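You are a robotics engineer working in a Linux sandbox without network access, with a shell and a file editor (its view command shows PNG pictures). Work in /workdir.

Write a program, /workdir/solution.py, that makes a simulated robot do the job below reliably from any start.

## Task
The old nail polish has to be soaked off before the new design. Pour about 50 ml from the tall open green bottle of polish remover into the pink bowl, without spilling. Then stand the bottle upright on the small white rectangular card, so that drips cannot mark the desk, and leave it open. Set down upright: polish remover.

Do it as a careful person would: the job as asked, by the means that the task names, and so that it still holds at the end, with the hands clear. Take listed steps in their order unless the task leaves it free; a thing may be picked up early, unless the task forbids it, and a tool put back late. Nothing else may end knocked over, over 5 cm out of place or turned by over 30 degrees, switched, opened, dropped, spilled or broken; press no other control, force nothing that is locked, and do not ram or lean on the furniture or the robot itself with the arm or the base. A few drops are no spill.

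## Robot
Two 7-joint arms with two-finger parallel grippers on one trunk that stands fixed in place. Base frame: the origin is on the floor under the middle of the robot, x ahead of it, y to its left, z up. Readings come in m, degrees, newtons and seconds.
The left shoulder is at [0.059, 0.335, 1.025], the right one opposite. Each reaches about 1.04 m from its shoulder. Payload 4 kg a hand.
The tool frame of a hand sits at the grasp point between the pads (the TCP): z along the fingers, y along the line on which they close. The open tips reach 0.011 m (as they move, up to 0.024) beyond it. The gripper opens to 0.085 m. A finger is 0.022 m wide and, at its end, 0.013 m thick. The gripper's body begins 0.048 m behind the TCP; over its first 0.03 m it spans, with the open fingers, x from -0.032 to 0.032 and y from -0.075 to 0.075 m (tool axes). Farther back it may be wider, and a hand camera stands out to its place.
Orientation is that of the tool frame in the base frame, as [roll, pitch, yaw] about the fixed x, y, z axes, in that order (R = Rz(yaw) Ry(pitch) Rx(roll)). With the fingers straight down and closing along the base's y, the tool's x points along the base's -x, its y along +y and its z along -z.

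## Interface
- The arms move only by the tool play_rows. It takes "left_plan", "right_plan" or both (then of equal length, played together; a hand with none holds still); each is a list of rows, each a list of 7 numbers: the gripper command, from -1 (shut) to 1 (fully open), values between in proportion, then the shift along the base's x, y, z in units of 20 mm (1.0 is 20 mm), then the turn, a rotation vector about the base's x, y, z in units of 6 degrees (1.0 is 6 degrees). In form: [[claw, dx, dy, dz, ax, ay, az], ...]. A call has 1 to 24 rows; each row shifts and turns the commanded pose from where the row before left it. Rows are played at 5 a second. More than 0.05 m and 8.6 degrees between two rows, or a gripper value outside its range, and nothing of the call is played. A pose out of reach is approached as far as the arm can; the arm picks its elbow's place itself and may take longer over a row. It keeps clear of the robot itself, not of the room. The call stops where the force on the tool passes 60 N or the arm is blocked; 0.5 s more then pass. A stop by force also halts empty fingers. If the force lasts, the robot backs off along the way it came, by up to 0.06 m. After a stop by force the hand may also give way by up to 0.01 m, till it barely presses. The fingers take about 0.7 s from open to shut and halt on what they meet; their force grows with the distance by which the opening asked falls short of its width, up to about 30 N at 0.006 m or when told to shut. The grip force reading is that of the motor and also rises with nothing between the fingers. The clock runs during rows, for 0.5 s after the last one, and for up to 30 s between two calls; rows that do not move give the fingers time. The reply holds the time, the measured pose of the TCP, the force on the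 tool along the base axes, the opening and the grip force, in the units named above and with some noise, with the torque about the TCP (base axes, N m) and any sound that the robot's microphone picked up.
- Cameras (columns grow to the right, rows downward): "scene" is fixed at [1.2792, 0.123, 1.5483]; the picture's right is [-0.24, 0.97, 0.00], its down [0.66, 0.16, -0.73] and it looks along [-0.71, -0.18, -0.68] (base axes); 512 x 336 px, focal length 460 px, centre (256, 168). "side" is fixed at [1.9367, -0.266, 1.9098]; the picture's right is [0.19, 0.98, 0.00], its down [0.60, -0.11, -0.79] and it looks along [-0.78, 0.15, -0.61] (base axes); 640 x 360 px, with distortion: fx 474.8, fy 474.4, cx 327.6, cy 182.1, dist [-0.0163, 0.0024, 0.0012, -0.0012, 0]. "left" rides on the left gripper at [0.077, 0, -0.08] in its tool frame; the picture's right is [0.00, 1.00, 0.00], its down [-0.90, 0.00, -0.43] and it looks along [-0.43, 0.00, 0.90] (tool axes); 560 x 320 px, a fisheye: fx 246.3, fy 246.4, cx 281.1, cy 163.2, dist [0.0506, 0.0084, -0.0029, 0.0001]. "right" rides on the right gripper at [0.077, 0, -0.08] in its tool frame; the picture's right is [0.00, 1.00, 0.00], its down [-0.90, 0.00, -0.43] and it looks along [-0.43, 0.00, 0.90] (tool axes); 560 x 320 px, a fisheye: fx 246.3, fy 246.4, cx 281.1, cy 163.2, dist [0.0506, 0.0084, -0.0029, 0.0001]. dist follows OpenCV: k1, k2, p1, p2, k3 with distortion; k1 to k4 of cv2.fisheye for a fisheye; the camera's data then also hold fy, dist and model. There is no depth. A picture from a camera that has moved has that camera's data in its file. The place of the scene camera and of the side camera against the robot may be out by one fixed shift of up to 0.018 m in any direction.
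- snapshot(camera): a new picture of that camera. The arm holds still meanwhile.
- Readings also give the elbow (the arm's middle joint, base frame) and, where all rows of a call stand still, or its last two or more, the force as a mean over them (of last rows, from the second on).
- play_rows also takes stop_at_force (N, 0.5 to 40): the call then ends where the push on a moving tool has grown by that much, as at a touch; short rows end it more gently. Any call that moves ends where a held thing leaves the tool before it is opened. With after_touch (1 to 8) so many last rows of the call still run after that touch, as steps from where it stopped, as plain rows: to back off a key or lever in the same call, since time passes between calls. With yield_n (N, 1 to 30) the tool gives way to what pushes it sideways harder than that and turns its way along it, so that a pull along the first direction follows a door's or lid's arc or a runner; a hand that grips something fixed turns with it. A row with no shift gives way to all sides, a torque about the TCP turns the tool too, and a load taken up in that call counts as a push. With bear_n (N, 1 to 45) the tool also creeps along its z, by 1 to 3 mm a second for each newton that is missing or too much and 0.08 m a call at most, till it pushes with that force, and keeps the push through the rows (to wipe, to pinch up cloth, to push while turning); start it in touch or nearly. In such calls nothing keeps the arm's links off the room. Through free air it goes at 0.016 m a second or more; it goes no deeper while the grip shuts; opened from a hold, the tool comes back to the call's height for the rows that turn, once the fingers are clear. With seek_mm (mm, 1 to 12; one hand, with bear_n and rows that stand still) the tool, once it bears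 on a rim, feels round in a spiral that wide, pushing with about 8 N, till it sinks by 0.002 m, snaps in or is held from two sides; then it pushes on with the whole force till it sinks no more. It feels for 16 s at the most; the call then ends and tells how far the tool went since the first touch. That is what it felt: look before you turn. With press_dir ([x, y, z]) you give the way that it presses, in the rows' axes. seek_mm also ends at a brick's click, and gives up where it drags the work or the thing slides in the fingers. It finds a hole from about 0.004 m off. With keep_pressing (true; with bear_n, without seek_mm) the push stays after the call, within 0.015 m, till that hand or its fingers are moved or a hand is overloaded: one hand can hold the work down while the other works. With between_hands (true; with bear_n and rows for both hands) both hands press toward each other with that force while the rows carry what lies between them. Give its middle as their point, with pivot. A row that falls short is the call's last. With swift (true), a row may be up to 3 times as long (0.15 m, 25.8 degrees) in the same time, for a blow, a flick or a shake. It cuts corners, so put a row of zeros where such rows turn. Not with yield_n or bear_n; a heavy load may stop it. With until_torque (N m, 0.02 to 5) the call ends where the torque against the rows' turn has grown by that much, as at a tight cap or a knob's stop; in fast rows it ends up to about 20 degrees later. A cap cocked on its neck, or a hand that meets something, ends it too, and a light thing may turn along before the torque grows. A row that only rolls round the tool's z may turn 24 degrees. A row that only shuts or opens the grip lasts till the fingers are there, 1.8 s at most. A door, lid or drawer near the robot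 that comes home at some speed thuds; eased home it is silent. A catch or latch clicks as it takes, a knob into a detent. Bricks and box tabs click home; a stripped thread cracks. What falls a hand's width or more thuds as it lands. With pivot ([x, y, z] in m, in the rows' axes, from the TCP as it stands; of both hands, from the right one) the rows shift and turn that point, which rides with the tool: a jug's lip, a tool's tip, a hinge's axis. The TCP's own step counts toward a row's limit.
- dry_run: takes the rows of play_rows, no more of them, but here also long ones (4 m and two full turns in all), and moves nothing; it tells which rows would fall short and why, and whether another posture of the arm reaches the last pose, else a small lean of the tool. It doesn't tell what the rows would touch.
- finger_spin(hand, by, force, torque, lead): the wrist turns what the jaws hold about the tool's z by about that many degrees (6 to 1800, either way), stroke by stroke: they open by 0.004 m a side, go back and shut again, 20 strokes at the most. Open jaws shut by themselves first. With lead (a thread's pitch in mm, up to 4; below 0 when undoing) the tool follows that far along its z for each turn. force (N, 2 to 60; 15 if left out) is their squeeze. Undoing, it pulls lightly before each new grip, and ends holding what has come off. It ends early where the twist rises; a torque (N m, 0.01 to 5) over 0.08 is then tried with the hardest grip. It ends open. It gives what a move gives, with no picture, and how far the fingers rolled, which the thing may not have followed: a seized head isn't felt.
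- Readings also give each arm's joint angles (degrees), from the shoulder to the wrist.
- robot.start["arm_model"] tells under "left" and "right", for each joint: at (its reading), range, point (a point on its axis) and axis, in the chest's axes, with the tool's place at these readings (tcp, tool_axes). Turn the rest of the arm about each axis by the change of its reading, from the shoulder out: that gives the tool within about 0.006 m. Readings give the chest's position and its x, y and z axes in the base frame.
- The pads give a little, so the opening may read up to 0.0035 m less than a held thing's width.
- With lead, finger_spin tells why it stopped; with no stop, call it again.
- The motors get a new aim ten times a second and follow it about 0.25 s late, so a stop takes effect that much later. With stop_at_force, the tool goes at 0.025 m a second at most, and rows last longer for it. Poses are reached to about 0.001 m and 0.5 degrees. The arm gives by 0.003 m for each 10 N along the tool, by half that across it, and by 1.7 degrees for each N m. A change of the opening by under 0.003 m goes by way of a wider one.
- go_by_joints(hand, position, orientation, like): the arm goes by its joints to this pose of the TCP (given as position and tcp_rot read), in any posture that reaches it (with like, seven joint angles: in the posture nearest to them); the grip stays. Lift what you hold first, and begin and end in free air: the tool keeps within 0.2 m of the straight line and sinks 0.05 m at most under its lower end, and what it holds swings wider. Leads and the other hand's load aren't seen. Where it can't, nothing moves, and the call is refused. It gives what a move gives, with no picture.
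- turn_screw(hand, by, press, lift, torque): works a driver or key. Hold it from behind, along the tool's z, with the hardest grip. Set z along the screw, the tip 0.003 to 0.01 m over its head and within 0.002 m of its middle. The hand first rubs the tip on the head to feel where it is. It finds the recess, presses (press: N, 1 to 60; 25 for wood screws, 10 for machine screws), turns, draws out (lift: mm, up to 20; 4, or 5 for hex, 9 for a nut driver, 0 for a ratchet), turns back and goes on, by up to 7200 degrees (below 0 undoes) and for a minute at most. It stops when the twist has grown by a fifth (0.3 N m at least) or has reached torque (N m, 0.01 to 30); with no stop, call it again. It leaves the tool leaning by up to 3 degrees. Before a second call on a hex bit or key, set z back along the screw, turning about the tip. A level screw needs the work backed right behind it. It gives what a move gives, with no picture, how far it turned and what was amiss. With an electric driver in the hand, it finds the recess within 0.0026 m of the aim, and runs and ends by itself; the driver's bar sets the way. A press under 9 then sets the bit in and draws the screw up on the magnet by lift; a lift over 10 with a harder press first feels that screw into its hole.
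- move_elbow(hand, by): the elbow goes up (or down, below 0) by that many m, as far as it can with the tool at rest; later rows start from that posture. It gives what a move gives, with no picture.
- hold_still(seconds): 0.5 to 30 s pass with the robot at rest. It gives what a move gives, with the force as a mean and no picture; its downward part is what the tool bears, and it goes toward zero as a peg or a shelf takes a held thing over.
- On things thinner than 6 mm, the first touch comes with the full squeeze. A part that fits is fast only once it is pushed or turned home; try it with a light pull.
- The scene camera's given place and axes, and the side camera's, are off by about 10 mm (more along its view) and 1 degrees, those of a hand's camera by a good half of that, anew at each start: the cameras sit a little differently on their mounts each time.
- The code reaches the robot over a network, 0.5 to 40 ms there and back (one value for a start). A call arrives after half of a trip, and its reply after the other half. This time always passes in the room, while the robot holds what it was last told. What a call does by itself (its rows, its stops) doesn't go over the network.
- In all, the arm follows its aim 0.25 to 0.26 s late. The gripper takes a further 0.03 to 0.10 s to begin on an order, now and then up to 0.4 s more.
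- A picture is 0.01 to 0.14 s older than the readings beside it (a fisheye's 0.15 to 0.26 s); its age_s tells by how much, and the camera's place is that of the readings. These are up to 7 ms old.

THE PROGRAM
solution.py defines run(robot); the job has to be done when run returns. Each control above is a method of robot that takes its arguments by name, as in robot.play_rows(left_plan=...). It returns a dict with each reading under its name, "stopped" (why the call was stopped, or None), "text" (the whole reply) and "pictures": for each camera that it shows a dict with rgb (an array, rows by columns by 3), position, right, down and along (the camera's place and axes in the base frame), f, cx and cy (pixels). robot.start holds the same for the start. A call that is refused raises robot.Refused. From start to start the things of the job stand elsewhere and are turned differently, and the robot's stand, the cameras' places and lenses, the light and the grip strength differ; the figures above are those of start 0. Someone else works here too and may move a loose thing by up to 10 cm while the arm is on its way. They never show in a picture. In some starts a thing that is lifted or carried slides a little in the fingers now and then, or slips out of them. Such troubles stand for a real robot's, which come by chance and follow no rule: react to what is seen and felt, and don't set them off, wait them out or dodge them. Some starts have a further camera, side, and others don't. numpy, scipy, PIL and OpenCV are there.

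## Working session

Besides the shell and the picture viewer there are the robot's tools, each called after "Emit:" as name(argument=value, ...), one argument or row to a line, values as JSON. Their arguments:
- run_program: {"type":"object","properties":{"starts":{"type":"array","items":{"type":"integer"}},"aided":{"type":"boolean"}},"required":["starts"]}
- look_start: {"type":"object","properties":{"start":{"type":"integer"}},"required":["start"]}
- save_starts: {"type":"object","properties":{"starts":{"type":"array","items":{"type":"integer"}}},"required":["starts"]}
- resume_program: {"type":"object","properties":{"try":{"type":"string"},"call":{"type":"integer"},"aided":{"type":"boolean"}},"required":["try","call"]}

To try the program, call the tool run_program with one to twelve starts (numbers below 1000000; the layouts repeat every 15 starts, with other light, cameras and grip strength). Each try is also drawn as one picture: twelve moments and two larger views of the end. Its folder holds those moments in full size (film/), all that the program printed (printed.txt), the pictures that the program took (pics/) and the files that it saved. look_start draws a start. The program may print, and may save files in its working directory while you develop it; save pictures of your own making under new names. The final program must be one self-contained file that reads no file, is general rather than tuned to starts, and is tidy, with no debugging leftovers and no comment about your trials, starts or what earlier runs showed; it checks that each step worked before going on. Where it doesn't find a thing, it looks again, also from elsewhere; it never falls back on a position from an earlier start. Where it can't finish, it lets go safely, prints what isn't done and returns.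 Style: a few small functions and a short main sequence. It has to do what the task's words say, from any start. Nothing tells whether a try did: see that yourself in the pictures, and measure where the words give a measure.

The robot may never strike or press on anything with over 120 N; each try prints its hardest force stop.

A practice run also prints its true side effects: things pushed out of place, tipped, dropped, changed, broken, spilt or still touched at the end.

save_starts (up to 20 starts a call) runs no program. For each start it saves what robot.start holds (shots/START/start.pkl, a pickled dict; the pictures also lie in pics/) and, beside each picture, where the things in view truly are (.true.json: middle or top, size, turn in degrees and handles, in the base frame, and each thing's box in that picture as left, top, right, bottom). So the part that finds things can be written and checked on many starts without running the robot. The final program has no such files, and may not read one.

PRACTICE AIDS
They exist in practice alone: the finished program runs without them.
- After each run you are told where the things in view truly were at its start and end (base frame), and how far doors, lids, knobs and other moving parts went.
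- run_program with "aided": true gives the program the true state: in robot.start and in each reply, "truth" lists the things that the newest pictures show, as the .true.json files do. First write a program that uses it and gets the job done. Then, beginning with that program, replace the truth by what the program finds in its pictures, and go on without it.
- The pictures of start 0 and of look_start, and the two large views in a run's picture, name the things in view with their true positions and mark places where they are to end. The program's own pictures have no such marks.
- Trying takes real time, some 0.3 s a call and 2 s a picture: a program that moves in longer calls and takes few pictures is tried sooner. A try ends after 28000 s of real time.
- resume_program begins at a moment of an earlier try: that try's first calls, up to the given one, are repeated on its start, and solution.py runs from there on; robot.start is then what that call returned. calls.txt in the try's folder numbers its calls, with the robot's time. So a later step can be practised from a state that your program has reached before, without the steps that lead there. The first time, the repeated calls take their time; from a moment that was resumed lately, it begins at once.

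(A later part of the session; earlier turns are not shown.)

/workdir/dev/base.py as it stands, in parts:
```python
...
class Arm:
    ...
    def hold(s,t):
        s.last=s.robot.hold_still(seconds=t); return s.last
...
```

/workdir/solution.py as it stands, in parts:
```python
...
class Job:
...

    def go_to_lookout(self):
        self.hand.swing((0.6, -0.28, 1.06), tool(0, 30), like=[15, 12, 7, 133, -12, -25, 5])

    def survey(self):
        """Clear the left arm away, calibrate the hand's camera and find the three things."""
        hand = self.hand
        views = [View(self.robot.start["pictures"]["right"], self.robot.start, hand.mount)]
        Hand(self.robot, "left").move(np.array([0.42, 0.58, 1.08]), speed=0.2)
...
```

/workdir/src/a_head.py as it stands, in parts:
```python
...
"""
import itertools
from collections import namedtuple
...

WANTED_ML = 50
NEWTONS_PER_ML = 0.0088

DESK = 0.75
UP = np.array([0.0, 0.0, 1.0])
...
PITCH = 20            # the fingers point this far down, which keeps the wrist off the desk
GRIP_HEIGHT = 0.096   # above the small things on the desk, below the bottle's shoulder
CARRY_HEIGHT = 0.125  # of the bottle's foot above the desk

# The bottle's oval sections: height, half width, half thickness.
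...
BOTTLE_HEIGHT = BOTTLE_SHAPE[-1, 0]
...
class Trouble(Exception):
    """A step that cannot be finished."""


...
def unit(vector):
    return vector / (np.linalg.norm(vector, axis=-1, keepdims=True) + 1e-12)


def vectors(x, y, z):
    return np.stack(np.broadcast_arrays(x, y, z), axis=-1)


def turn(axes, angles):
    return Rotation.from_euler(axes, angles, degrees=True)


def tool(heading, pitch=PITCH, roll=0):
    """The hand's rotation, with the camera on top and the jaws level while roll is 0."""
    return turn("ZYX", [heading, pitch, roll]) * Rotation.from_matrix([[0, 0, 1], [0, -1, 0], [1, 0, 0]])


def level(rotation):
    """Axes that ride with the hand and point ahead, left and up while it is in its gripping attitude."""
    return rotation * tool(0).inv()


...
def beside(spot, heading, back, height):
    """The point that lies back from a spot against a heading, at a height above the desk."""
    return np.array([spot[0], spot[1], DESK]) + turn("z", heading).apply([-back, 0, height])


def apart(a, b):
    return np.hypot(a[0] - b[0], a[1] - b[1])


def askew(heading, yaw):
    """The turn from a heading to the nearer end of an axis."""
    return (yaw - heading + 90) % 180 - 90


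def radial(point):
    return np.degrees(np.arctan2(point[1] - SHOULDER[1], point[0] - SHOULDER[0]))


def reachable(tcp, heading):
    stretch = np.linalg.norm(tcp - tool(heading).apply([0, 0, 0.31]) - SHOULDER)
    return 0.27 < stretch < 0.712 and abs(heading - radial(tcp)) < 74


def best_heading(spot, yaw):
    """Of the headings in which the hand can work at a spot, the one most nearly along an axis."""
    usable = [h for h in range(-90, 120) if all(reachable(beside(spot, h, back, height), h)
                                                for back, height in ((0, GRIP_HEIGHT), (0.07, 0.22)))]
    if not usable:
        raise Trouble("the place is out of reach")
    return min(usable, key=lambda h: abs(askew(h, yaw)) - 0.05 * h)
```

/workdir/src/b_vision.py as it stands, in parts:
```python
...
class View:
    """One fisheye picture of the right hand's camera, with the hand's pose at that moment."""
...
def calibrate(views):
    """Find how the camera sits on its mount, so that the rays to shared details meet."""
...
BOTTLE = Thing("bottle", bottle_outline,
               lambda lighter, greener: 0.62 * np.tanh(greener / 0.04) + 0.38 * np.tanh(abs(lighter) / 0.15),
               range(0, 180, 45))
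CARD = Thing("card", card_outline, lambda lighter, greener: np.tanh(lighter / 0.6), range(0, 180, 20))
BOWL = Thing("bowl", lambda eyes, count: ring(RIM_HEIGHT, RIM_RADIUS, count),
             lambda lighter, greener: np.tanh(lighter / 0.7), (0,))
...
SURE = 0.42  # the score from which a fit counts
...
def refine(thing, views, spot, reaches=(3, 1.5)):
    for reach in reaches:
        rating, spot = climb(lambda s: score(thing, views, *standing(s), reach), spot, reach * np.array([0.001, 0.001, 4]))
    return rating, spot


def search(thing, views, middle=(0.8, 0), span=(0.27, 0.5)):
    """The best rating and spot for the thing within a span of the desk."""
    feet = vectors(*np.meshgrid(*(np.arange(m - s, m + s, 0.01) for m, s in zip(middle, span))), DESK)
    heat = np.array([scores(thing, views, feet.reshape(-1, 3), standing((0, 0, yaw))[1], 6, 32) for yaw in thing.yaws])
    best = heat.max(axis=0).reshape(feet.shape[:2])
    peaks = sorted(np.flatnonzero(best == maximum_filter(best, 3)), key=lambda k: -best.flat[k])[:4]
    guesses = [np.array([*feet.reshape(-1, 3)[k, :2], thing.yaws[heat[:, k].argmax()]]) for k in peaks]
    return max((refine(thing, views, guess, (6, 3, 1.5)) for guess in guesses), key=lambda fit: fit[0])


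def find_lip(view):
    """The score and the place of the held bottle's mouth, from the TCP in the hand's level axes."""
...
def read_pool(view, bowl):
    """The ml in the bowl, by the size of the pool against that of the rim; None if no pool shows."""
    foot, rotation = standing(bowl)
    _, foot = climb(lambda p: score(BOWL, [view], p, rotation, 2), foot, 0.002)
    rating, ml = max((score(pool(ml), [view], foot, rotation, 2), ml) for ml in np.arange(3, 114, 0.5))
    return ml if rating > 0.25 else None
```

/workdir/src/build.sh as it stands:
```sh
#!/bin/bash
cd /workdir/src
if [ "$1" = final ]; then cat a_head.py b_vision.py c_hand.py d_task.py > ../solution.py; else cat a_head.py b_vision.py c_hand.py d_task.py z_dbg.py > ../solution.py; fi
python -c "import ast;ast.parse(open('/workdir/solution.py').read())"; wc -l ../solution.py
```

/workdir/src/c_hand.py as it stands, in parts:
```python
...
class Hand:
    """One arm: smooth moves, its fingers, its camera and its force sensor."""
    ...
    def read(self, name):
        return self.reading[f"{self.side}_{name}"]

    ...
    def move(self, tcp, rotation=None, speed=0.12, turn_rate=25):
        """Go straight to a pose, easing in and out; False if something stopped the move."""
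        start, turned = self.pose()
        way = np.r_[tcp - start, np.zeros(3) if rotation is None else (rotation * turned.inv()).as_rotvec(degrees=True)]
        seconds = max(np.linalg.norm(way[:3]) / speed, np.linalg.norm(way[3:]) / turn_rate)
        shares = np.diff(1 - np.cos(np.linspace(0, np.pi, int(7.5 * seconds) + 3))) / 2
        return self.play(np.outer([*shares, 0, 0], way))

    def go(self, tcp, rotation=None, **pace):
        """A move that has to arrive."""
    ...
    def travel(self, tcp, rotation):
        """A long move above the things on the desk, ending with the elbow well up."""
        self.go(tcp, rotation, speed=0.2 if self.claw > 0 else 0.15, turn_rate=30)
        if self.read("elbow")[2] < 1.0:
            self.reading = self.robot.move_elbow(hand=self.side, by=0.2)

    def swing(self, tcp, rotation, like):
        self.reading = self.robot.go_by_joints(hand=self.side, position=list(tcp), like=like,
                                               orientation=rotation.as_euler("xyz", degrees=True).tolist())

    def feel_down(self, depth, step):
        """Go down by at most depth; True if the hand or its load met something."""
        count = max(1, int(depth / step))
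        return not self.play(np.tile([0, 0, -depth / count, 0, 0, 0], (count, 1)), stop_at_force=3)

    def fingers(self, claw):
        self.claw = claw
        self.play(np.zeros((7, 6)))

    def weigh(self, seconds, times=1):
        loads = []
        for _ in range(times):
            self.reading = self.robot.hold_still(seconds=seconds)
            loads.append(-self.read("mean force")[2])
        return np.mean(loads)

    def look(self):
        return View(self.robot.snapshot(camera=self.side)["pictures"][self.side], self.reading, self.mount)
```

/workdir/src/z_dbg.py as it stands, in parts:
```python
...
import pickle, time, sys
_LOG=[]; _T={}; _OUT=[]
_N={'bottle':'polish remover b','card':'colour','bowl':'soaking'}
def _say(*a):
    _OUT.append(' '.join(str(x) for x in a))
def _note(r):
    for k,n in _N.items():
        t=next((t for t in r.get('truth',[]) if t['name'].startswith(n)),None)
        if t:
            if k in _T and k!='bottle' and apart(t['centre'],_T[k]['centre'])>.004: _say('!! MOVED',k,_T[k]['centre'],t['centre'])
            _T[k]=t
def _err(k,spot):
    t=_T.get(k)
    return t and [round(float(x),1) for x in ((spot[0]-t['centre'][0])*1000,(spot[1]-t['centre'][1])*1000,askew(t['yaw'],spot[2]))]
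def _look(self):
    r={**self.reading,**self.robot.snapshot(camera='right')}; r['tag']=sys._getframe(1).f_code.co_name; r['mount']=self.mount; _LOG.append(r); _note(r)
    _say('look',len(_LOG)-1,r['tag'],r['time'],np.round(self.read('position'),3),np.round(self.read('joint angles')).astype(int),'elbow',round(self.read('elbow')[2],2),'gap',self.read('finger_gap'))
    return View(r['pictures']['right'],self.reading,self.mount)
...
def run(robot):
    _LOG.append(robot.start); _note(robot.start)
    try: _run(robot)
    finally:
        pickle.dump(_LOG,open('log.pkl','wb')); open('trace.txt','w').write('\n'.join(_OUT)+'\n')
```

View /workdir/pics/a.png

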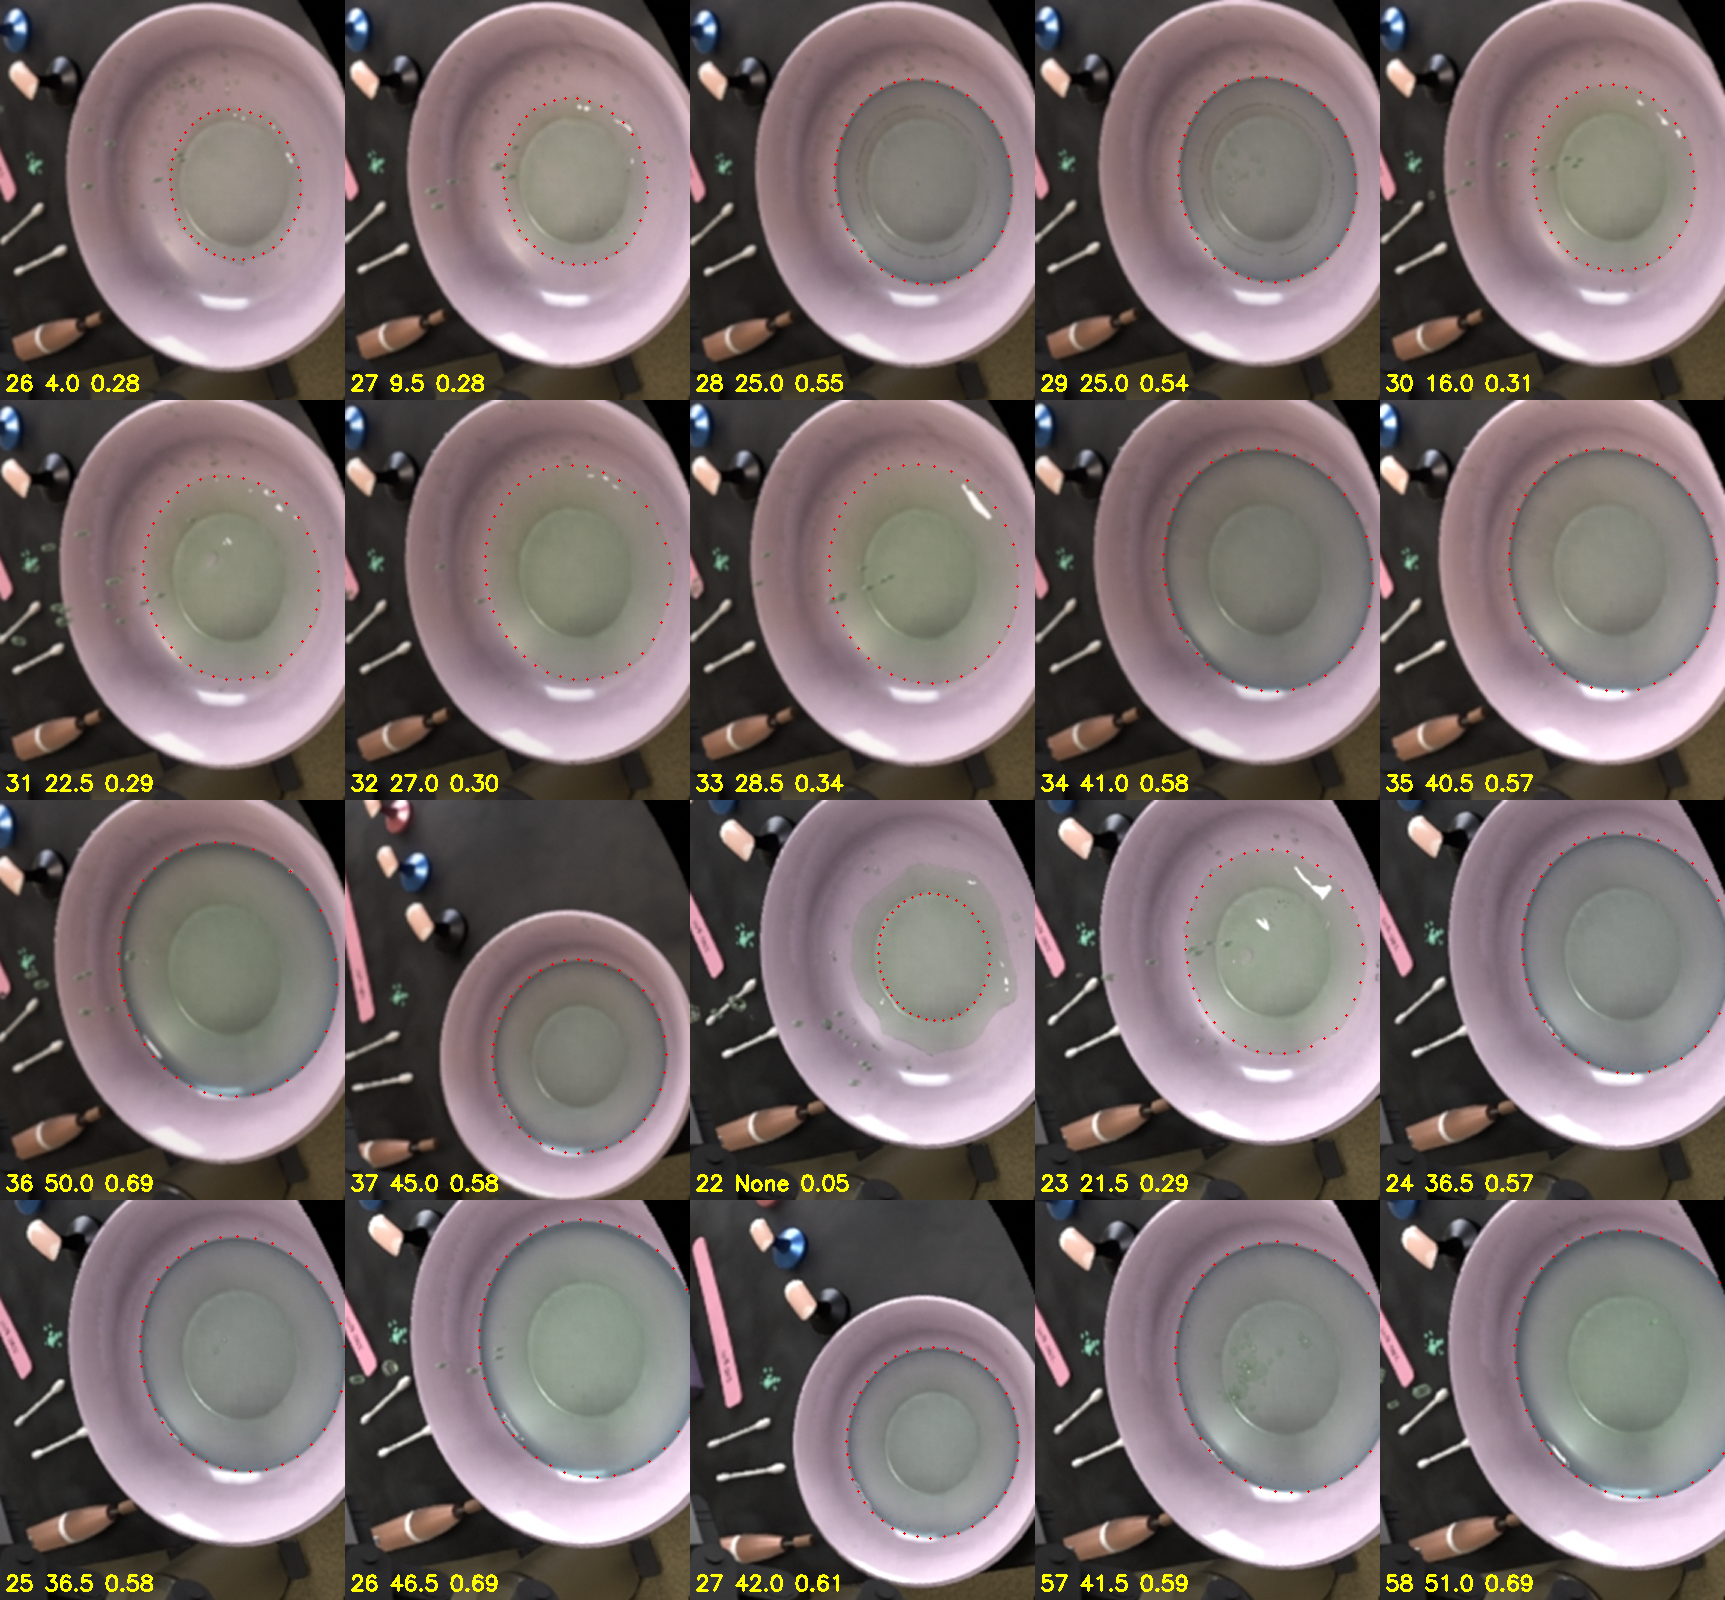

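```bash
cd /workdir/src; python - <<'E'
s=open('a_head.py').read()
i=s.index('def best_heading')
s=s[:i]+'''def headings(spot):
    """The headings in which the hand can work at a spot, from right to left."""
    usable = [h for h in range(-90, 120)
              if reachable(beside(spot, h, 0, GRIP_HEIGHT), h) and reachable(beside(spot, h, 0.07, HOVER_HEIGHT), h)]
    if not usable:
        raise Trouble("the place is out of reach")
    return usable


def best_heading(spot, yaw):
    return min(headings(spot), key=lambda h: abs(askew(h, yaw)) - 0.05 * h)
'''
s=s.replace('''CARRY_HEIGHT = 0.125  # of the bottle's foot above the desk
''','''HOVER_HEIGHT = 0.23   # the empty hand passes over the bottle
CARRY_HEIGHT = 0.125  # the bottle's foot passes over the other things
''')
s=s.replace('WANTED_ML = 50\n','WANTED_ML, ENOUGH_ML = 50, 47\n')
s=s.replace('''    """A step that cannot be finished."""
''','''    """A step cannot be finished."""


class Shifted(Exception):
    """The bowl has been moved, or the bottle has slid too far in the fingers to pour."""
''')
open('a_head.py','w').write(s)
s=open('b_vision.py').read()
s=s.replace('''def search(thing, views, middle=(0.8, 0), span=(0.27, 0.5)):
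    """The best rating and spot for the thing within a span of the desk."""
    feet = vectors(*np.meshgrid(*(np.arange(m - s, m + s, 0.01) for m, s in zip(middle, span))), DESK)
''','''def search(thing, views):
    """The best score and spot for the thing anywhere within the arm's reach."""
    feet = vectors(*np.meshgrid(np.arange(0.53, 1.07, 0.01), np.arange(-0.5, 0.5, 0.01)), DESK)
''')
s=s.replace('None if no pool shows','0 if no calm pool shows').replace('return ml if rating > 0.25 else None','return ml if rating > 0.38 else 0')
open('b_vision.py','w').write(s)
E
cat > d_task.py <<'E'


# ---------------------------------------------------------------- the job

# The bottle in the fingers: its mouth and foot from the TCP in the hand's level axes, and its lean ahead.
Hold = namedtuple("Hold", "mouth foot lean")


class Job:
    """The steps of the job, and what is known so far of the things on the desk."""

    def __init__(self, robot):
        self.robot, self.hand = robot, Hand(robot, "right")
        self.spots = {}
        self.hold, self.lip_error = None, np.zeros(3)
        self.full_weight, self.poured, self.roll = None, 0, 86

    # ---- finding things

    def survey(self):
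        """Clear the left arm away, calibrate the hand's camera and find the three things."""
        hand = self.hand
        views = [View(self.robot.start["pictures"]["right"], self.robot.start, hand.mount)]
        Hand(self.robot, "left").move(np.array([0.42, 0.58, 1.08]), speed=0.2)
        hand.move(np.array([*hand.pose()[0][:2], 1.12]))
        hand.go_to_lookout()
        views.append(hand.look())
        for tcp, rotation in (((0.66, -0.5, 1.04), tool(40, 40)), ((0.66, 0, 1.04), tool(-30, 35)),
                              ((0.55, 0.1, 1.02), tool(30, 25, 30))):
            hand.move(np.array(tcp), rotation, speed=0.2, turn_rate=35)
            views.append(hand.look())
        hand.go_to_lookout()
        hand.mount = calibrate(views)
        for thing in (BOTTLE, CARD, BOWL):
            self.locate(thing, views[1:])

    def viewpoints(self, spot):
        """Poses from which a spot shows, past the bottle if that is held."""
        poses = []
        for swing in range(-60, 61, 10):
            bearing = heading = radial(spot) + swing
            tcp = beside(spot, bearing, 0.12, HOVER_HEIGHT + 0.02)
            if self.hold:
                tcp = beside(spot, bearing, 0.19, CARRY_HEIGHT - self.hold.foot[2])
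                heading -= np.copysign(35, swing)
            if reachable(tcp, heading):
                poses.append((tcp, tool(heading)))
        return poses

    def look_round(self, spot):
        poses, views = self.viewpoints(spot), []
        for pose in poses[:1] + poses[len(poses) // 2:][:1] + poses[-1:]:
            self.hand.travel(*pose)
            views.append(self.hand.look())
        return views

    def locate(self, thing, views=()):
        """Find a thing in these pictures, else round where it was, else elsewhere on the desk."""
        places = [(0.8, -0.28), (0.72, 0), (0.7, 0.28)]
        if thing in self.spots:
            places.insert(0, self.spots[thing])
        for views in itertools.chain([views], map(self.look_round, places)):
            rating, spot = search(thing, views) if views else (0, None)
            if rating > SURE:
                self.spots[thing] = spot
                return views
        raise Trouble(f"the {thing.name} is not to be seen")

    def in_place(self, thing, view):
        """Whether a new picture shows the thing where it was last seen."""
        rating, spot = refine(thing, [view], self.spots[thing])
        return rating > SURE and apart(spot, self.spots[thing]) < 0.011

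    # ---- holding the bottle

    def check_hold(self):
        """See how the bottle sits in the fingers, and return the picture."""
        gap = self.hand.read("finger_gap")
        if gap < 0.01:
            raise Trouble("the bottle has left the fingers")
        view = self.hand.look()
        rating, mouth = find_lip(view)
        if rating > SURE:
            mouth = (mouth + self.lip_error) * [1, 0, 1]
            # Sliding, it tips about its lower body; held by the neck, it hangs.
            lean = np.degrees(mouth[0] / 0.12) if gap > 0.027 else 0
            self.hold = Hold(mouth, mouth - turn("y", lean).apply(BOTTLE_HEIGHT * UP), lean)
        return view

    def held_by_body(self, spare=0):
        """Whether the pads are still below the bottle's shoulder, with so much to spare."""
        return self.hand.read("finger_gap") > 0.03 and self.hold.mouth[2] > 0.035 + spare

    def upright_over(self, spot, heading, height):
        """The hand's pose that has the bottle upright, with its foot at a height over a spot."""
        rotation = tool(heading, PITCH - self.hold.lean)
        return beside(spot, 0, 0, height) - level(rotation).apply(self.hold.foot), rotation

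    def close_on_bottle(self, heading, height):
        """Come down behind the bottle, go in and shut the fingers; False if it wasn't there."""
        hand, spot = self.hand, self.spots[BOTTLE]
        hand.travel(beside(spot, heading, 0.07, HOVER_HEIGHT), tool(heading))
        if not self.in_place(BOTTLE, hand.look()):
            return False
        hand.go(beside(spot, heading, 0.07, height), tool(heading))
        if self.in_place(BOTTLE, hand.look()):
            hand.go(beside(spot, heading, 0.001, height), tool(heading), speed=0.07)
            hand.fingers(-1)
            if hand.read("finger_gap") > 0.03:
                return True
        self.let_go()
        return False

    def let_go(self):
        """Open the fingers, back away from the bottle and rise above it."""
        self.hold = None
        self.hand.fingers(1)
        tcp, rotation = self.hand.pose()
        tcp -= 0.025 * unit(rotation.apply(UP) * [1, 1, 0])
        self.hand.move(tcp, speed=0.06)
        self.hand.move(np.array([*tcp[:2], max(tcp[2], DESK + HOVER_HEIGHT)]))

    def turn_on_the_spot(self):
        """Take the bottle by its edges and turn it on the desk till the hand can reach its flat sides."""
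        spot = self.spots[BOTTLE]
        if self.close_on_bottle(best_heading(spot, spot[2] + 90), GRIP_HEIGHT + 0.01):
            usable = headings(spot)
            self.hand.go(self.hand.pose()[0], tool(max(usable[0], usable[-1] - 100)), turn_rate=15)
            self.let_go()

    def lift(self):
        """Raise the gripped bottle; if it slips, stand it down again and return False."""
        hand = self.hand
        tcp = hand.pose()[0]
        mouth = (DESK + BOTTLE_HEIGHT - tcp[2]) * UP
        error = mouth - find_lip(hand.look())[1]
        self.lip_error = error if np.linalg.norm(error) < 0.012 else np.zeros(3)
        self.hold = Hold(mouth, mouth - BOTTLE_HEIGHT * UP, 0)
        for height in (0.03, CARRY_HEIGHT):
            if hand.move(tcp + height * UP, speed=0.08) and self.held_by_body():
                self.check_hold()
                if self.held_by_body(spare=0.02):
                    continue
            if hand.read("finger_gap") > 0.01:
                hand.feel_down(hand.pose()[0][2] - tcp[2] + 0.004, 0.003)
            self.let_go()
            return False
        return True

    def pick_up(self):
        """Lift the bottle by its flat sides, where it cannot twist in the fingers."""
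        for _ in range(8):
            spot = self.spots[BOTTLE]
            heading = best_heading(spot, spot[2])
            if abs(askew(heading, spot[2])) > 10:
                self.turn_on_the_spot()
            elif self.close_on_bottle(heading, GRIP_HEIGHT) and self.lift():
                return
            self.locate(BOTTLE)
        raise Trouble("the bottle could not be picked up")

    def set_down(self, spot):
        """Stand the bottle on a spot, along its yaw as far as the arm allows, and let go."""
        hand, heading = self.hand, best_heading(spot, spot[2])
        hand.travel(*self.upright_over(spot, heading, CARRY_HEIGHT))
        for height, step in ((0.02, 0.005), (-0.012, 0.002)):
            self.check_hold()
            tcp, rotation = self.upright_over(spot, heading, height)
            hand.go(np.array([*tcp[:2], hand.pose()[0][2]]), rotation)
            if hand.feel_down(hand.pose()[0][2] - tcp[2], step):
                break
        self.check_hold()
        if hand.pose()[0][2] + self.hold.foot[2] > DESK + 0.015:
            raise Trouble("something is in the way under the bottle")
        self.spots[BOTTLE] = np.array([spot[0], spot[1], heading])
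        self.let_go()

    # ---- pouring

    def pouring_pose(self, roll):
        """The hand's pose that has the bottle rolled over, with its neck above the bowl's middle."""
        bowl = self.spots[BOWL]
        rotation = tool(radial(bowl) - 3, PITCH, roll)
        neck, foot = level(rotation).apply([self.hold.mouth - 0.012 * UP, self.hold.foot])
        return np.array([bowl[0] - neck[0], bowl[1] - neck[1], DESK + CARRY_HEIGHT - foot[2]]), rotation

    def watch_bowl(self):
        """The ml that show in the bowl, after a check that the bowl and the bottle are where they should be."""
        view = self.check_hold()
        if not (self.held_by_body() and self.in_place(BOWL, view)):
            raise Shifted
        return read_pool(view, self.spots[BOWL])

    def amount_poured(self):
        """Wait for the flow to stop; go by the pool, unless the weight lost speaks against it."""
        seen = self.poured
        for _ in range(5):
            weighed = (self.full_weight - self.hand.weigh(7)) / NEWTONS_PER_ML
            before, seen = seen, self.watch_bowl()
            if abs(seen - before) <= 1:
                break
        if seen < ENOUGH_ML and abs(seen - weighed) < 20:
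            return seen
        weighed = (self.full_weight - self.hand.weigh(30, times=2)) / NEWTONS_PER_ML
        seen = self.watch_bowl()
        return seen if abs(seen - weighed) < 10 else weighed

    def dose(self):
        """Tip the bottle over the bowl, then on by ever smaller steps till enough has run out."""
        for roll in (50, 78):
            self.hand.go(*self.pouring_pose(roll))
            self.watch_bowl()
        self.full_weight = self.full_weight or self.hand.weigh(30, times=2)
        self.roll -= 3
        while self.poured < ENOUGH_ML:
            self.roll += np.clip((WANTED_ML - self.poured) / 25, 0.3, 1)
            if self.roll > 115:
                raise Trouble("no more comes out of the bottle")
            self.hand.go(*self.pouring_pose(self.roll), turn_rate=6)
            self.poured = self.amount_poured()

    def pour(self):
        for _ in range(5):
            if not self.hold:
                self.pick_up()
            self.hand.travel(*self.pouring_pose(0))
            with contextlib.suppress(Shifted):
                self.dose()
            for roll in (50, 0):
                self.hand.go(*self.pouring_pose(roll))
            if self.poured >= ENOUGH_ML:
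                return
            if self.held_by_body():
                self.locate(BOWL)
            else:
                self.set_down(self.spots[BOTTLE])
                self.locate(BOTTLE)
        raise Trouble("the bowl or the bottle keeps shifting")

    # ---- finishing

    def stand_on_card(self):
        for _ in range(4):
            if not self.hold:
                self.pick_up()
            self.check_hold()
            tcp = self.hand.pose()[0]
            self.hand.travel(*min(self.viewpoints(self.spots[CARD]), key=lambda pose: apart(pose[0], tcp)))
            if not self.in_place(CARD, self.check_hold()):
                self.locate(CARD)
            self.set_down(self.spots[CARD])
            self.locate(CARD, self.locate(BOTTLE))
            if apart(self.spots[BOTTLE], self.spots[CARD]) < 0.012:
                return
        raise Trouble("the bottle does not stay on the middle of the card")

    def give_up(self):
        """Stand a bottle that is still held back where it came from, and take the hand away."""
        if self.hold and self.hand.read("finger_gap") > 0.01:
            tcp = self.hand.pose()[0]
            self.hand.move(*self.upright_over(tcp, radial(tcp), CARRY_HEIGHT))
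            self.set_down(self.spots[BOTTLE])
        else:
            self.let_go()


def run(robot):
    job = Job(robot)
    try:
        job.survey()
        job.pour()
        job.stand_on_card()
        print(f"Poured {job.poured:.0f} ml; the open bottle stands on the card.")
    except (Trouble, robot.Refused) as trouble:
        print(f"Not done: {trouble}. Poured {job.poured:.0f} of {WANTED_ML} ml; the bottle is not on the card.")
        try:
            job.give_up()
        except (Trouble, robot.Refused) as trouble:
            print(f"The bottle could not be put back: {trouble}.")
E
python - <<'E'
s=open('/workdir/src/c_hand.py').read()
i=s.index('    def swing('); j=s.index('    def feel_down')
s=s[:i]+'''    def go_to_lookout(self):
        """Swing the right arm to a pose above the desk's near edge, in a posture with the elbow up."""
        self.reading = self.robot.go_by_joints(hand=self.side, position=[0.6, -0.28, 1.06],
                                               orientation=tool(0, 30).as_euler("xyz", degrees=True).tolist(),
                                               like=[15, 12, 7, 133, -12, -25, 5])

'''+s[j:]
open('/workdir/src/c_hand.py','w').write(s)
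s=open('/workdir/src/a_head.py').read().replace('import itertools','import contextlib\nimport itertools'); open('/workdir/src/a_head.py','w').write(s)
s=open('/workdir/src/z_dbg.py').read()
s=s.replace("r['tag']=sys._getframe(1).f_code.co_name;","r['tag']='/'.join(sys._getframe(k).f_code.co_name[:9] for k in (3,2,1));")
s=s.replace("def _note(r):\n","_ALL={}\ndef _note(r):\n    for t in r.get('truth',[]):\n        if 'swab' not in t['name'] and t['name']!='cotton ball': _ALL.setdefault(t['name'],[t,t])[1]=t\n")
s=s.replace("        pickle.dump(_LOG","        _say('DISPLACED',[(n,round(apart(a['centre'],b['centre'])*1000),a.get('yaw'),b.get('yaw')) for n,(a,b) in _ALL.items() if apart(a['centre'],b['centre'])>.0025 and n!='polish remover bottle'])\n        if 'card' in _T: _say('FINAL',_err('card',[*_T['bottle']['centre'][:2],_T['bottle']['yaw']]),_T['bottle']['tilt'],'real',round(time.time()-_t0))\n        pickle.dump(_LOG")
s=s.replace("_LOG=[];","_t0=time.time(); _LOG=[];")
open('/workdir/src/z_dbg.py','w').write(s)
E
cat > brief.py <<'E'
import sys,re
full='-v' in sys.argv
for d in [a for a in sys.argv[1:] if a!='-v']:
    print('==',d); out=[]; pools=[]; tag=''
    for l in open(d+'/trace.txt'):
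        l=l.rstrip(); w=l.split()
        if l.startswith('look'):
            tag=w[2]; pour=tag.startswith('amount')
            if not pour and pools: out.append('   POOLS '+' '.join(pools)); pools=[]
            if not pour: out.append(re.sub(r'\s+',' ',l)[5:] if full else f'{w[1]} {tag} t{w[3]} el{w[-3]} gap{w[-1]}')
        elif tag.startswith('amount') and w[0] in('pool','weight'): pools.append(f'{w[1]}@{w[3]}' if w[0]=='pool' else 'W'+w[1])
        elif w[0] in('refine','lip','pool'):
            if not tag.startswith('amount'): out[-1]+=' |'+re.sub(r'\s+',' ',l)
        else: out.append(l)
    print('\n'.join(o for o in out if full or not re.match(r'\d+ \S*(survey|look_roun) \S+ \S+ \S+$',o)))
E
./build.sh
```

```text
730 ../solution.py
```

Emit:
run_program(
  starts=[16,18,20,21,23,26],
  aided=true,
)

```text
start 16: the program crashed; ended at 85 s after 29 calls; force stops 0; side effects: remover tipped; remover is still touched; picture: runs/013_start16/film.png
truly, at the start (base frame, m): polish remover bottle middle [0.714, -0.086, 0.832], turned -94.0 degrees; soaking bowl middle [0.64, 0.35, 0.773], turned -90.0 degrees; colour test card middle [0.784, -0.278, 0.75], turned -10.0 degrees; top coat brush cap middle [0.678, -0.156, 0.79], turned 170.0 degrees; mobile phone middle [0.645, -0.175, 0.756], turned -172.0 degrees; top coat bottle middle [0.678, -0.156, 0.78], turned 170.0 degrees
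truly, at the end (base frame, m): polish remover bottle middle [0.608, 0.41, 0.9], turned -153.0 degrees; soaking bowl middle [0.64, 0.35, 0.773], turned -90.0 degrees; colour test card middle [0.784, -0.278, 0.75], turned -10.0 degrees; sanding bit middle [0.605, 0.444, 0.76], turned to 0.0 degrees (shut 0.0, open 360.0); clean cotton swab middle [0.66, 0.488, 0.753], turned -98.0 degrees; black-footed practice nail middle [0.737, 0.385, 0.767], turned 14.0 degrees; electric nail file middle [0.605, 0.521, 0.76], turned -90.0 degrees; clean cotton swab middle [0.693, 0.493, 0.753], turned -94.0 degrees; blue-footed practice nail middle [0.799, 0.393, 0.767], turned 7.0 degrees; emery board middle [0.805, 0.485, 0.752], turned -2.0 degrees; buffer block middle [0.79, 0.54, 0.762], turned 6.0 degrees; base coat brush cap middle [0.745, 0.183, 0.794], turned -174.0 degrees; black polish brush cap middle [0.865, 0.305, 0.791], turned -170.0 degrees; base coat bottle middle [0.745, 0.183, 0.778], turned -174.0 degrees; pink-footed practice nail middle [0.861, 0.385, 0.767], turned 0.0 degrees; black polish bottle middle [0.865, 0.305, 0.774], turned -170.0 degrees
truly, parts that move: fan rotor turns from 0 (shut) to 360 (open) degrees: -0 at the start, -0 to -0 on the way, -0 at the end; mouse wheel turns from 0 (shut) to 360 (open) degrees: 0 at the start, 0 to 0 on the way, 0 at the end; sanding bit turns from 0 (shut) to 360 (open) degrees: 0 at the start, 0 to 0 on the way, 0 at the end
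Traceback (most recent call last):
  File "solution.py", line 726, in run
    try: _run(robot)
         ~~~~^^^^^^^
  File "solution.py", line 664, in run
    job.pour()
    ~~~~~~~~^^
  File "solution.py", line 621, in pour
    self.dose()
    ~~~~~~~~~^^
  File "solution.py", line 606, in dose
    self.full_weight = self.full_weight or self.hand.weigh(30, times=2)
                                           ~~~~~~~~~~~~~~~^^^^^^^^^^^^^
TypeError: _w() got an unexpected keyword argument 'times'

start 18: the program crashed; ended at 82 s after 28 calls; force stops 0; side effects: remover tipped; remover is still touched; picture: runs/013_start18/film.png
truly, at the start (base frame, m): polish remover bottle middle [0.764, -0.186, 0.832], turned -94.0 degrees; soaking bowl middle [0.69, 0.25, 0.773], turned -90.0 degrees; colour test card middle [0.826, -0.351, 0.75], turned 98.0 degrees; top coat brush cap middle [0.728, -0.257, 0.79], turned 170.0 degrees; mobile phone middle [0.695, -0.275, 0.756], turned -172.0 degrees; cotton wad middle [0.668, -0.05, 0.757]; top coat bottle middle [0.728, -0.257, 0.78], turned 170.0 degrees; remover cap middle [0.66, -0.11, 0.759], turned -90.0 degrees; clear palette dish middle [0.732, 0.039, 0.756], turned 161.0 degrees; dotting tool middle [0.702, -0.142, 0.753], turned 65.0 degrees; base coat brush cap middle [0.795, 0.083, 0.794], turned -174.0 degrees; sanding bit middle [0.655, 0.344, 0.76], turned to 0.0 degrees (shut 0.0, open 360.0); red polish brush cap middle [0.787, 0.007, 0.796], turned -165.0 degrees; used cotton swab middle [0.724, -0.154, 0.753], turned 75.0 degrees; base coat bottle middle [0.795, 0.083, 0.778], turned -174.0 degrees; red glitter pot lid middle [0.779, -0.238, 0.763], turned -90.0 degrees
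truly, at the end (base frame, m): polish remover bottle middle [0.665, 0.313, 0.899], turned -159.0 degrees; soaking bowl middle [0.69, 0.25, 0.773], turned -90.0 degrees; colour test card middle [0.826, -0.351, 0.75], turned 98.0 degrees; sanding bit middle [0.655, 0.344, 0.76], turned to 0.0 degrees (shut 0.0, open 360.0); clean cotton swab middle [0.71, 0.388, 0.753], turned -98.0 degrees; black-footed practice nail middle [0.787, 0.285, 0.767], turned 14.0 degrees; clean cotton swab middle [0.743, 0.393, 0.753], turned -94.0 degrees; electric nail file middle [0.655, 0.421, 0.76], turned -90.0 degrees; electric file switch middle [0.655, 0.445, 0.772], slid to 0.0 (shut 0.0, open 0.009); blue-footed practice nail middle [0.849, 0.293, 0.767], turned 7.0 degrees; emery board middle [0.855, 0.385, 0.752], turned -2.0 degrees; buffer block middle [0.84, 0.44, 0.762], turned 6.0 degrees; base coat brush cap middle [0.795, 0.083, 0.794], turned -174.0 degrees; black polish brush cap middle [0.915, 0.205, 0.791], turned -170.0 degrees; pink-footed practice nail middle [0.911, 0.285, 0.767], turned 0.0 degrees; base coat bottle middle [0.795, 0.083, 0.778], turned -174.0 degrees
truly, parts that move: sanding bit turns from 0 (shut) to 360 (open) degrees: 0 at the start, 0 to 0 on the way, 0 at the end; electric file switch slides from 0 (shut) to 9 (open) mm: 0 at the start, 0 to 0 on the way, 0 at the end; dial turns from 0 (shut) to 355 (open) degrees: 0 at the start, 0 to 0 on the way, 0 at the end; fan rotor turns from 0 (shut) to 360 (open) degrees: -0 at the start, -0 to -0 on the way, -0 at the end; mouse wheel turns from 0 (shut) to 360 (open) degrees: 0 at the start, 0 to 0 on the way, 0 at the end
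Traceback (most recent call last):
  File "solution.py", line 726, in run
    try: _run(robot)
         ~~~~^^^^^^^
  File "solution.py", line 664, in run
    job.pour()
    ~~~~~~~~^^
  File "solution.py", line 621, in pour
    self.dose()
    ~~~~~~~~~^^
  File "solution.py", line 606, in dose
    self.full_weight = self.full_weight or self.hand.weigh(30, times=2)
                                           ~~~~~~~~~~~~~~~^^^^^^^^^^^^^
TypeError: _w() got an unexpected keyword argument 'times'

start 20: the program crashed; ended at 82 s after 28 calls; force stops 0; side effects: remover tipped; remover is still touched; picture: runs/013_start20/film.png
truly, at the start (base frame, m): polish remover bottle middle [0.814, -0.136, 0.832], turned -94.0 degrees; soaking bowl middle [0.74, 0.3, 0.773], turned -90.0 degrees; colour test card middle [0.854, -0.316, 0.75], turned -90.0 degrees; top coat brush cap middle [0.778, -0.207, 0.79], turned 170.0 degrees; mobile phone middle [0.745, -0.225, 0.756], turned -172.0 degrees; top coat bottle middle [0.778, -0.207, 0.78], turned 170.0 degrees; cotton wad middle [0.718, 0.0, 0.757]; remover cap middle [0.71, -0.06, 0.759], turned -90.0 degrees
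truly, at the end (base frame, m): polish remover bottle middle [0.715, 0.363, 0.9], turned -158.0 degrees; soaking bowl middle [0.74, 0.3, 0.773], turned -90.0 degrees; colour test card middle [0.854, -0.316, 0.75], turned -90.0 degrees; sanding bit middle [0.705, 0.394, 0.76], turned to 0.0 degrees (shut 0.0, open 360.0); clean cotton swab middle [0.76, 0.438, 0.753], turned -98.0 degrees; black-footed practice nail middle [0.837, 0.335, 0.767], turned 14.0 degrees; clean cotton swab middle [0.793, 0.443, 0.753], turned -94.0 degrees; electric nail file middle [0.705, 0.471, 0.76], turned -90.0 degrees; blue-footed practice nail middle [0.899, 0.343, 0.767], turned 7.0 degrees; emery board middle [0.905, 0.435, 0.752], turned -2.0 degrees; buffer block middle [0.89, 0.49, 0.762], turned 6.0 degrees; base coat brush cap middle [0.845, 0.133, 0.794], turned -174.0 degrees; black polish brush cap middle [0.965, 0.255, 0.791], turned -170.0 degrees; pink-footed practice nail middle [0.961, 0.335, 0.767], turned 0.0 degrees; base coat bottle middle [0.845, 0.133, 0.778], turned -174.0 degrees; black polish bottle middle [0.965, 0.255, 0.774], turned -170.0 degrees
truly, parts that move: dial turns from 0 (shut) to 355 (open) degrees: 0 at the start, 0 to 0 on the way, 0 at the end; mouse wheel turns from 0 (shut) to 360 (open) degrees: 0 at the start, 0 to 0 on the way, 0 at the end; sanding bit turns from 0 (shut) to 360 (open) degrees: 0 at the start, 0 to 0 on the way, 0 at the end
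Traceback (most recent call last):
  File "solution.py", line 726, in run
    try: _run(robot)
         ~~~~^^^^^^^
  File "solution.py", line 664, in run
    job.pour()
    ~~~~~~~~^^
  File "solution.py", line 621, in pour
    self.dose()
    ~~~~~~~~~^^
  File "solution.py", line 606, in dose
    self.full_weight = self.full_weight or self.hand.weigh(30, times=2)
                                           ~~~~~~~~~~~~~~~^^^^^^^^^^^^^
TypeError: _w() got an unexpected keyword argument 'times'

start 21: the program crashed; ended at 161 s after 65 calls; force stops 0; side effects: remover tipped; remover is still touched; picture: runs/013_start21/film.png
truly, at the start (base frame, m): polish remover bottle middle [0.869, -0.262, 0.832], turned 94.0 degrees; soaking bowl middle [0.629, 0.322, 0.773], turned 109.0 degrees; colour test card middle [0.766, -0.274, 0.75], turned -38.0 degrees; top coat brush cap middle [0.678, -0.157, 0.79], turned 170.0 degrees; mobile phone middle [0.645, -0.175, 0.756], turned -172.0 degrees; top coat bottle middle [0.678, -0.157, 0.78], turned 170.0 degrees; dotting tool middle [0.652, -0.042, 0.753], turned 65.0 degrees; remover cap middle [0.61, -0.01, 0.759], turned -90.0 degrees; red glitter pot lid middle [0.729, -0.138, 0.763], turned -90.0 degrees; used cotton swab middle [0.674, -0.054, 0.753], turned 75.0 degrees; cotton ball middle [0.754, -0.13, 0.764]; cotton wad middle [0.618, 0.05, 0.757]; white polish brush cap middle [0.739, -0.01, 0.792], turned 180.0 degrees; base coat brush cap middle [0.745, 0.183, 0.794], turned -174.0 degrees; clear palette dish middle [0.682, 0.139, 0.756], turned 161.0 degrees; red polish brush cap middle [0.737, 0.107, 0.796], turned -165.0 degrees
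truly, at the end (base frame, m): polish remover bottle middle [0.599, 0.382, 0.899], turned 26.0 degrees; soaking bowl middle [0.629, 0.322, 0.773], turned 109.0 degrees; colour test card middle [0.766, -0.274, 0.75], turned -38.0 degrees; sanding bit middle [0.605, 0.444, 0.76], turned to 0.0 degrees (shut 0.0, open 360.0); black-footed practice nail middle [0.737, 0.385, 0.767], turned 14.0 degrees; clean cotton swab middle [0.66, 0.488, 0.753], turned -98.0 degrees; clean cotton swab middle [0.693, 0.493, 0.753], turned -94.0 degrees; electric nail file middle [0.605, 0.521, 0.76], turned -90.0 degrees; blue-footed practice nail middle [0.799, 0.393, 0.767], turned 7.0 degrees; base coat brush cap middle [0.745, 0.183, 0.794], turned -174.0 degrees; base coat bottle middle [0.745, 0.183, 0.778], turned -174.0 degrees; emery board middle [0.805, 0.485, 0.752], turned -2.0 degrees; black polish brush cap middle [0.865, 0.305, 0.791], turned -170.0 degrees; clear palette dish middle [0.682, 0.139, 0.756], turned 161.0 degrees; buffer block middle [0.79, 0.54, 0.762], turned 6.0 degrees; pink-footed practice nail middle [0.861, 0.385, 0.767], turned 0.0 degrees
truly, parts that move: sanding bit turns from 0 (shut) to 360 (open) degrees: 0 at the start, 0 to 0 on the way, 0 at the end; fan rotor turns from 0 (shut) to 360 (open) degrees: -0 at the start, -0 to -0 on the way, -0 at the end; red rhinestone lid turns from 0 (shut) to 110 (open) degrees: -0 at the start, -0 to -0 on the way, -0 at the end; silver rhinestone lid turns from 0 (shut) to 110 (open) degrees: -0 at the start, -0 to -0 on the way, -0 at the end; blue rhinestone lid turns from 0 (shut) to 110 (open) degrees: -0 at the start, -0 to -0 on the way, -0 at the end; mouse wheel turns from 0 (shut) to 360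 (open) degrees: 0 at the start, 0 to 0 on the way, 0 at the end
Traceback (most recent call last):
  File "solution.py", line 726, in run
    try: _run(robot)
         ~~~~^^^^^^^
  File "solution.py", line 664, in run
    job.pour()
    ~~~~~~~~^^
  File "solution.py", line 621, in pour
    self.dose()
    ~~~~~~~~~^^
  File "solution.py", line 606, in dose
    self.full_weight = self.full_weight or self.hand.weigh(30, times=2)
                                           ~~~~~~~~~~~~~~~^^^^^^^^^^^^^
TypeError: _w() got an unexpected keyword argument 'times'

start 23: the program crashed; ended at 81 s after 28 calls; force stops 0; side effects: remover tipped; remover is still touched; picture: runs/013_start23/film.png
truly, at the start (base frame, m): polish remover bottle middle [0.895, -0.328, 0.832], turned -147.0 degrees; soaking bowl middle [0.682, 0.284, 0.773], turned 91.0 degrees; colour test card middle [0.707, -0.329, 0.75], turned 94.0 degrees; top coat brush cap middle [0.728, -0.207, 0.79], turned 170.0 degrees; mobile phone middle [0.695, -0.225, 0.756], turned -172.0 degrees; top coat bottle middle [0.728, -0.207, 0.78], turned 170.0 degrees; cotton wad middle [0.668, 0.0, 0.757]; remover cap middle [0.66, -0.06, 0.759], turned -90.0 degrees; dotting tool middle [0.702, -0.092, 0.753], turned 65.0 degrees; clear palette dish middle [0.732, 0.089, 0.756], turned 161.0 degrees; used cotton swab middle [0.724, -0.104, 0.753], turned 75.0 degrees; red polish brush cap middle [0.787, 0.057, 0.796], turned -165.0 degrees; red glitter pot lid middle [0.779, -0.188, 0.763], turned -90.0 degrees; base coat brush cap middle [0.795, 0.133, 0.794], turned -174.0 degrees; coral polish brush cap middle [0.785, -0.002, 0.791], turned 180.0 degrees; cotton ball middle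 [0.804, -0.18, 0.764]
truly, at the end (base frame, m): polish remover bottle middle [0.654, 0.346, 0.9], turned -158.0 degrees; soaking bowl middle [0.682, 0.284, 0.773], turned 91.0 degrees; colour test card middle [0.707, -0.329, 0.75], turned 94.0 degrees; sanding bit middle [0.655, 0.394, 0.76], turned to 0.0 degrees (shut 0.0, open 360.0); clean cotton swab middle [0.71, 0.438, 0.753], turned -98.0 degrees; black-footed practice nail middle [0.787, 0.335, 0.767], turned 14.0 degrees; clean cotton swab middle [0.743, 0.443, 0.753], turned -94.0 degrees; electric nail file middle [0.655, 0.471, 0.76], turned -90.0 degrees; blue-footed practice nail middle [0.849, 0.343, 0.767], turned 7.0 degrees; base coat brush cap middle [0.795, 0.133, 0.794], turned -174.0 degrees; emery board middle [0.855, 0.435, 0.752], turned -2.0 degrees; buffer block middle [0.84, 0.49, 0.762], turned 6.0 degrees; base coat bottle middle [0.795, 0.133, 0.778], turned -174.0 degrees; black polish brush cap middle [0.915, 0.255, 0.791], turned -170.0 degrees; pink-footed practice nail middle [0.911, 0.335, 0.767], turned 0.0 degrees; clear palette dish middle [0.732, 0.089, 0.756], turned 161.0 degrees
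truly, parts that move: dial turns from 0 (shut) to 355 (open) degrees: 0 at the start, 0 to 0 on the way, 0 at the end; sanding bit turns from 0 (shut) to 360 (open) degrees: 0 at the start, 0 to 0 on the way, 0 at the end; red rhinestone lid turns from 0 (shut) to 110 (open) degrees: -0 at the start, -0 to -0 on the way, -0 at the end; mouse wheel turns from 0 (shut) to 360 (open) degrees: 0 at the start, 0 to 0 on the way, 0 at the end; silver rhinestone lid turns from 0 (shut) to 110 (open) degrees: -0 at the start, -0 to -0 on the way, -0 at the end; blue rhinestone lid turns from 0 (shut) to 110 (open) degrees: -0 at the start, -0 to -0 on the way, -0 at the end
Traceback (most recent call last):
  File "solution.py", line 726, in run
    try: _run(robot)
         ~~~~^^^^^^^
  File "solution.py", line 664, in run
    job.pour()
    ~~~~~~~~^^
  File "solution.py", line 621, in pour
    self.dose()
    ~~~~~~~~~^^
  File "solution.py", line 606, in dose
    self.full_weight = self.full_weight or self.hand.weigh(30, times=2)
                                           ~~~~~~~~~~~~~~~^^^^^^^^^^^^^
TypeError: _w() got an unexpected keyword argument 'times'

start 26: the program crashed; ended at 80 s after 28 calls; force stops 0; side effects: remover tipped; remover is still touched; picture: runs/013_start26/film.png
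truly, at the start (base frame, m): polish remover bottle middle [0.782, -0.348, 0.832], turned 9.0 degrees; soaking bowl middle [0.656, 0.188, 0.773], turned -92.0 degrees; colour test card middle [0.617, -0.362, 0.75], turned -18.0 degrees; top coat brush cap middle [0.678, -0.257, 0.79], turned 170.0 degrees; mobile phone middle [0.645, -0.275, 0.756], turned -172.0 degrees; top coat bottle middle [0.678, -0.257, 0.78], turned 170.0 degrees; red glitter pot lid middle [0.729, -0.238, 0.763], turned -90.0 degrees; cotton wad middle [0.618, -0.05, 0.757]; base coat brush cap middle [0.745, 0.083, 0.794], turned -174.0 degrees; clear palette dish middle [0.682, 0.039, 0.756], turned 161.0 degrees; cotton ball middle [0.754, -0.23, 0.764]; red polish brush cap middle [0.737, 0.007, 0.796], turned -165.0 degrees; remover cap middle [0.61, -0.11, 0.759], turned -90.0 degrees; dotting tool middle [0.652, -0.142, 0.753], turned 65.0 degrees; used cotton swab middle [0.674, -0.154, 0.753], turned 75.0 degrees; coral polish brush cap middle [0.735, -0.052, 0.791], turned 180.0 degrees
truly, at the end (base frame, m): polish remover bottle middle [0.632, 0.251, 0.899], turned 18.0 degrees; soaking bowl middle [0.656, 0.188, 0.773], turned -92.0 degrees; colour test card middle [0.617, -0.362, 0.75], turned -18.0 degrees; black-footed practice nail middle [0.737, 0.285, 0.767], turned 14.0 degrees; base coat brush cap middle [0.745, 0.083, 0.794], turned -174.0 degrees; clean cotton swab middle [0.66, 0.388, 0.753], turned -98.0 degrees; clean cotton swab middle [0.693, 0.393, 0.753], turned -94.0 degrees; blue-footed practice nail middle [0.799, 0.293, 0.767], turned 7.0 degrees; base coat bottle middle [0.745, 0.083, 0.778], turned -174.0 degrees; electric nail file middle [0.605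, 0.421, 0.76], turned -90.0 degrees; black polish brush cap middle [0.865, 0.205, 0.791], turned -170.0 degrees; clear palette dish middle [0.682, 0.039, 0.756], turned 161.0 degrees; silver glitter pot lid middle [0.75, 0.041, 0.764], turned -90.0 degrees; black polish bottle middle [0.865, 0.205, 0.774], turned -170.0 degrees; red polish brush cap middle [0.737, 0.007, 0.796], turned -165.0 degrees; emery board middle [0.805, 0.385, 0.752], turned -2.0 degrees
truly, parts that move: fan rotor turns from 0 (shut) to 360 (open) degrees: -0 at the start, -0 to -0 on the way, -0 at the end; fan switch slides from 0 (shut) to 14 (open) mm: 0 at the start, 0 to 0 on the way, 0 at the end; sanding bit turns from 0 (shut) to 360 (open) degrees: 0 at the start, 0 to 0 on the way, 0 at the end; mouse wheel turns from 0 (shut) to 360 (open) degrees: 0 at the start, 0 to 0 on the way, 0 at the end; red rhinestone lid turns from 0 (shut) to 110 (open) degrees: -0 at the start, -0 to -0 on the way, -0 at the end; silver rhinestone lid turns from 0 (shut) to 110 (open) degrees: -0 at the start, -0 to -0 on the way, -0 at the end; laptop latch slides from 0 (shut) to 6 (open) mm: 0 at the start, 0 to 0 on the way, 0 at the end
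Traceback (most recent call last):
  File "solution.py", line 726, in run
    try: _run(robot)
         ~~~~^^^^^^^
  File "solution.py", line 664, in run
    job.pour()
    ~~~~~~~~^^
  File "solution.py", line 621, in pour
    self.dose()
    ~~~~~~~~~^^
  File "solution.py", line 606, in dose
    self.full_weight = self.full_weight or self.hand.weigh(30, times=2)
                                           ~~~~~~~~~~~~~~~^^^^^^^^^^^^^
TypeError: _w() got an unexpected keyword argument 'times'
```

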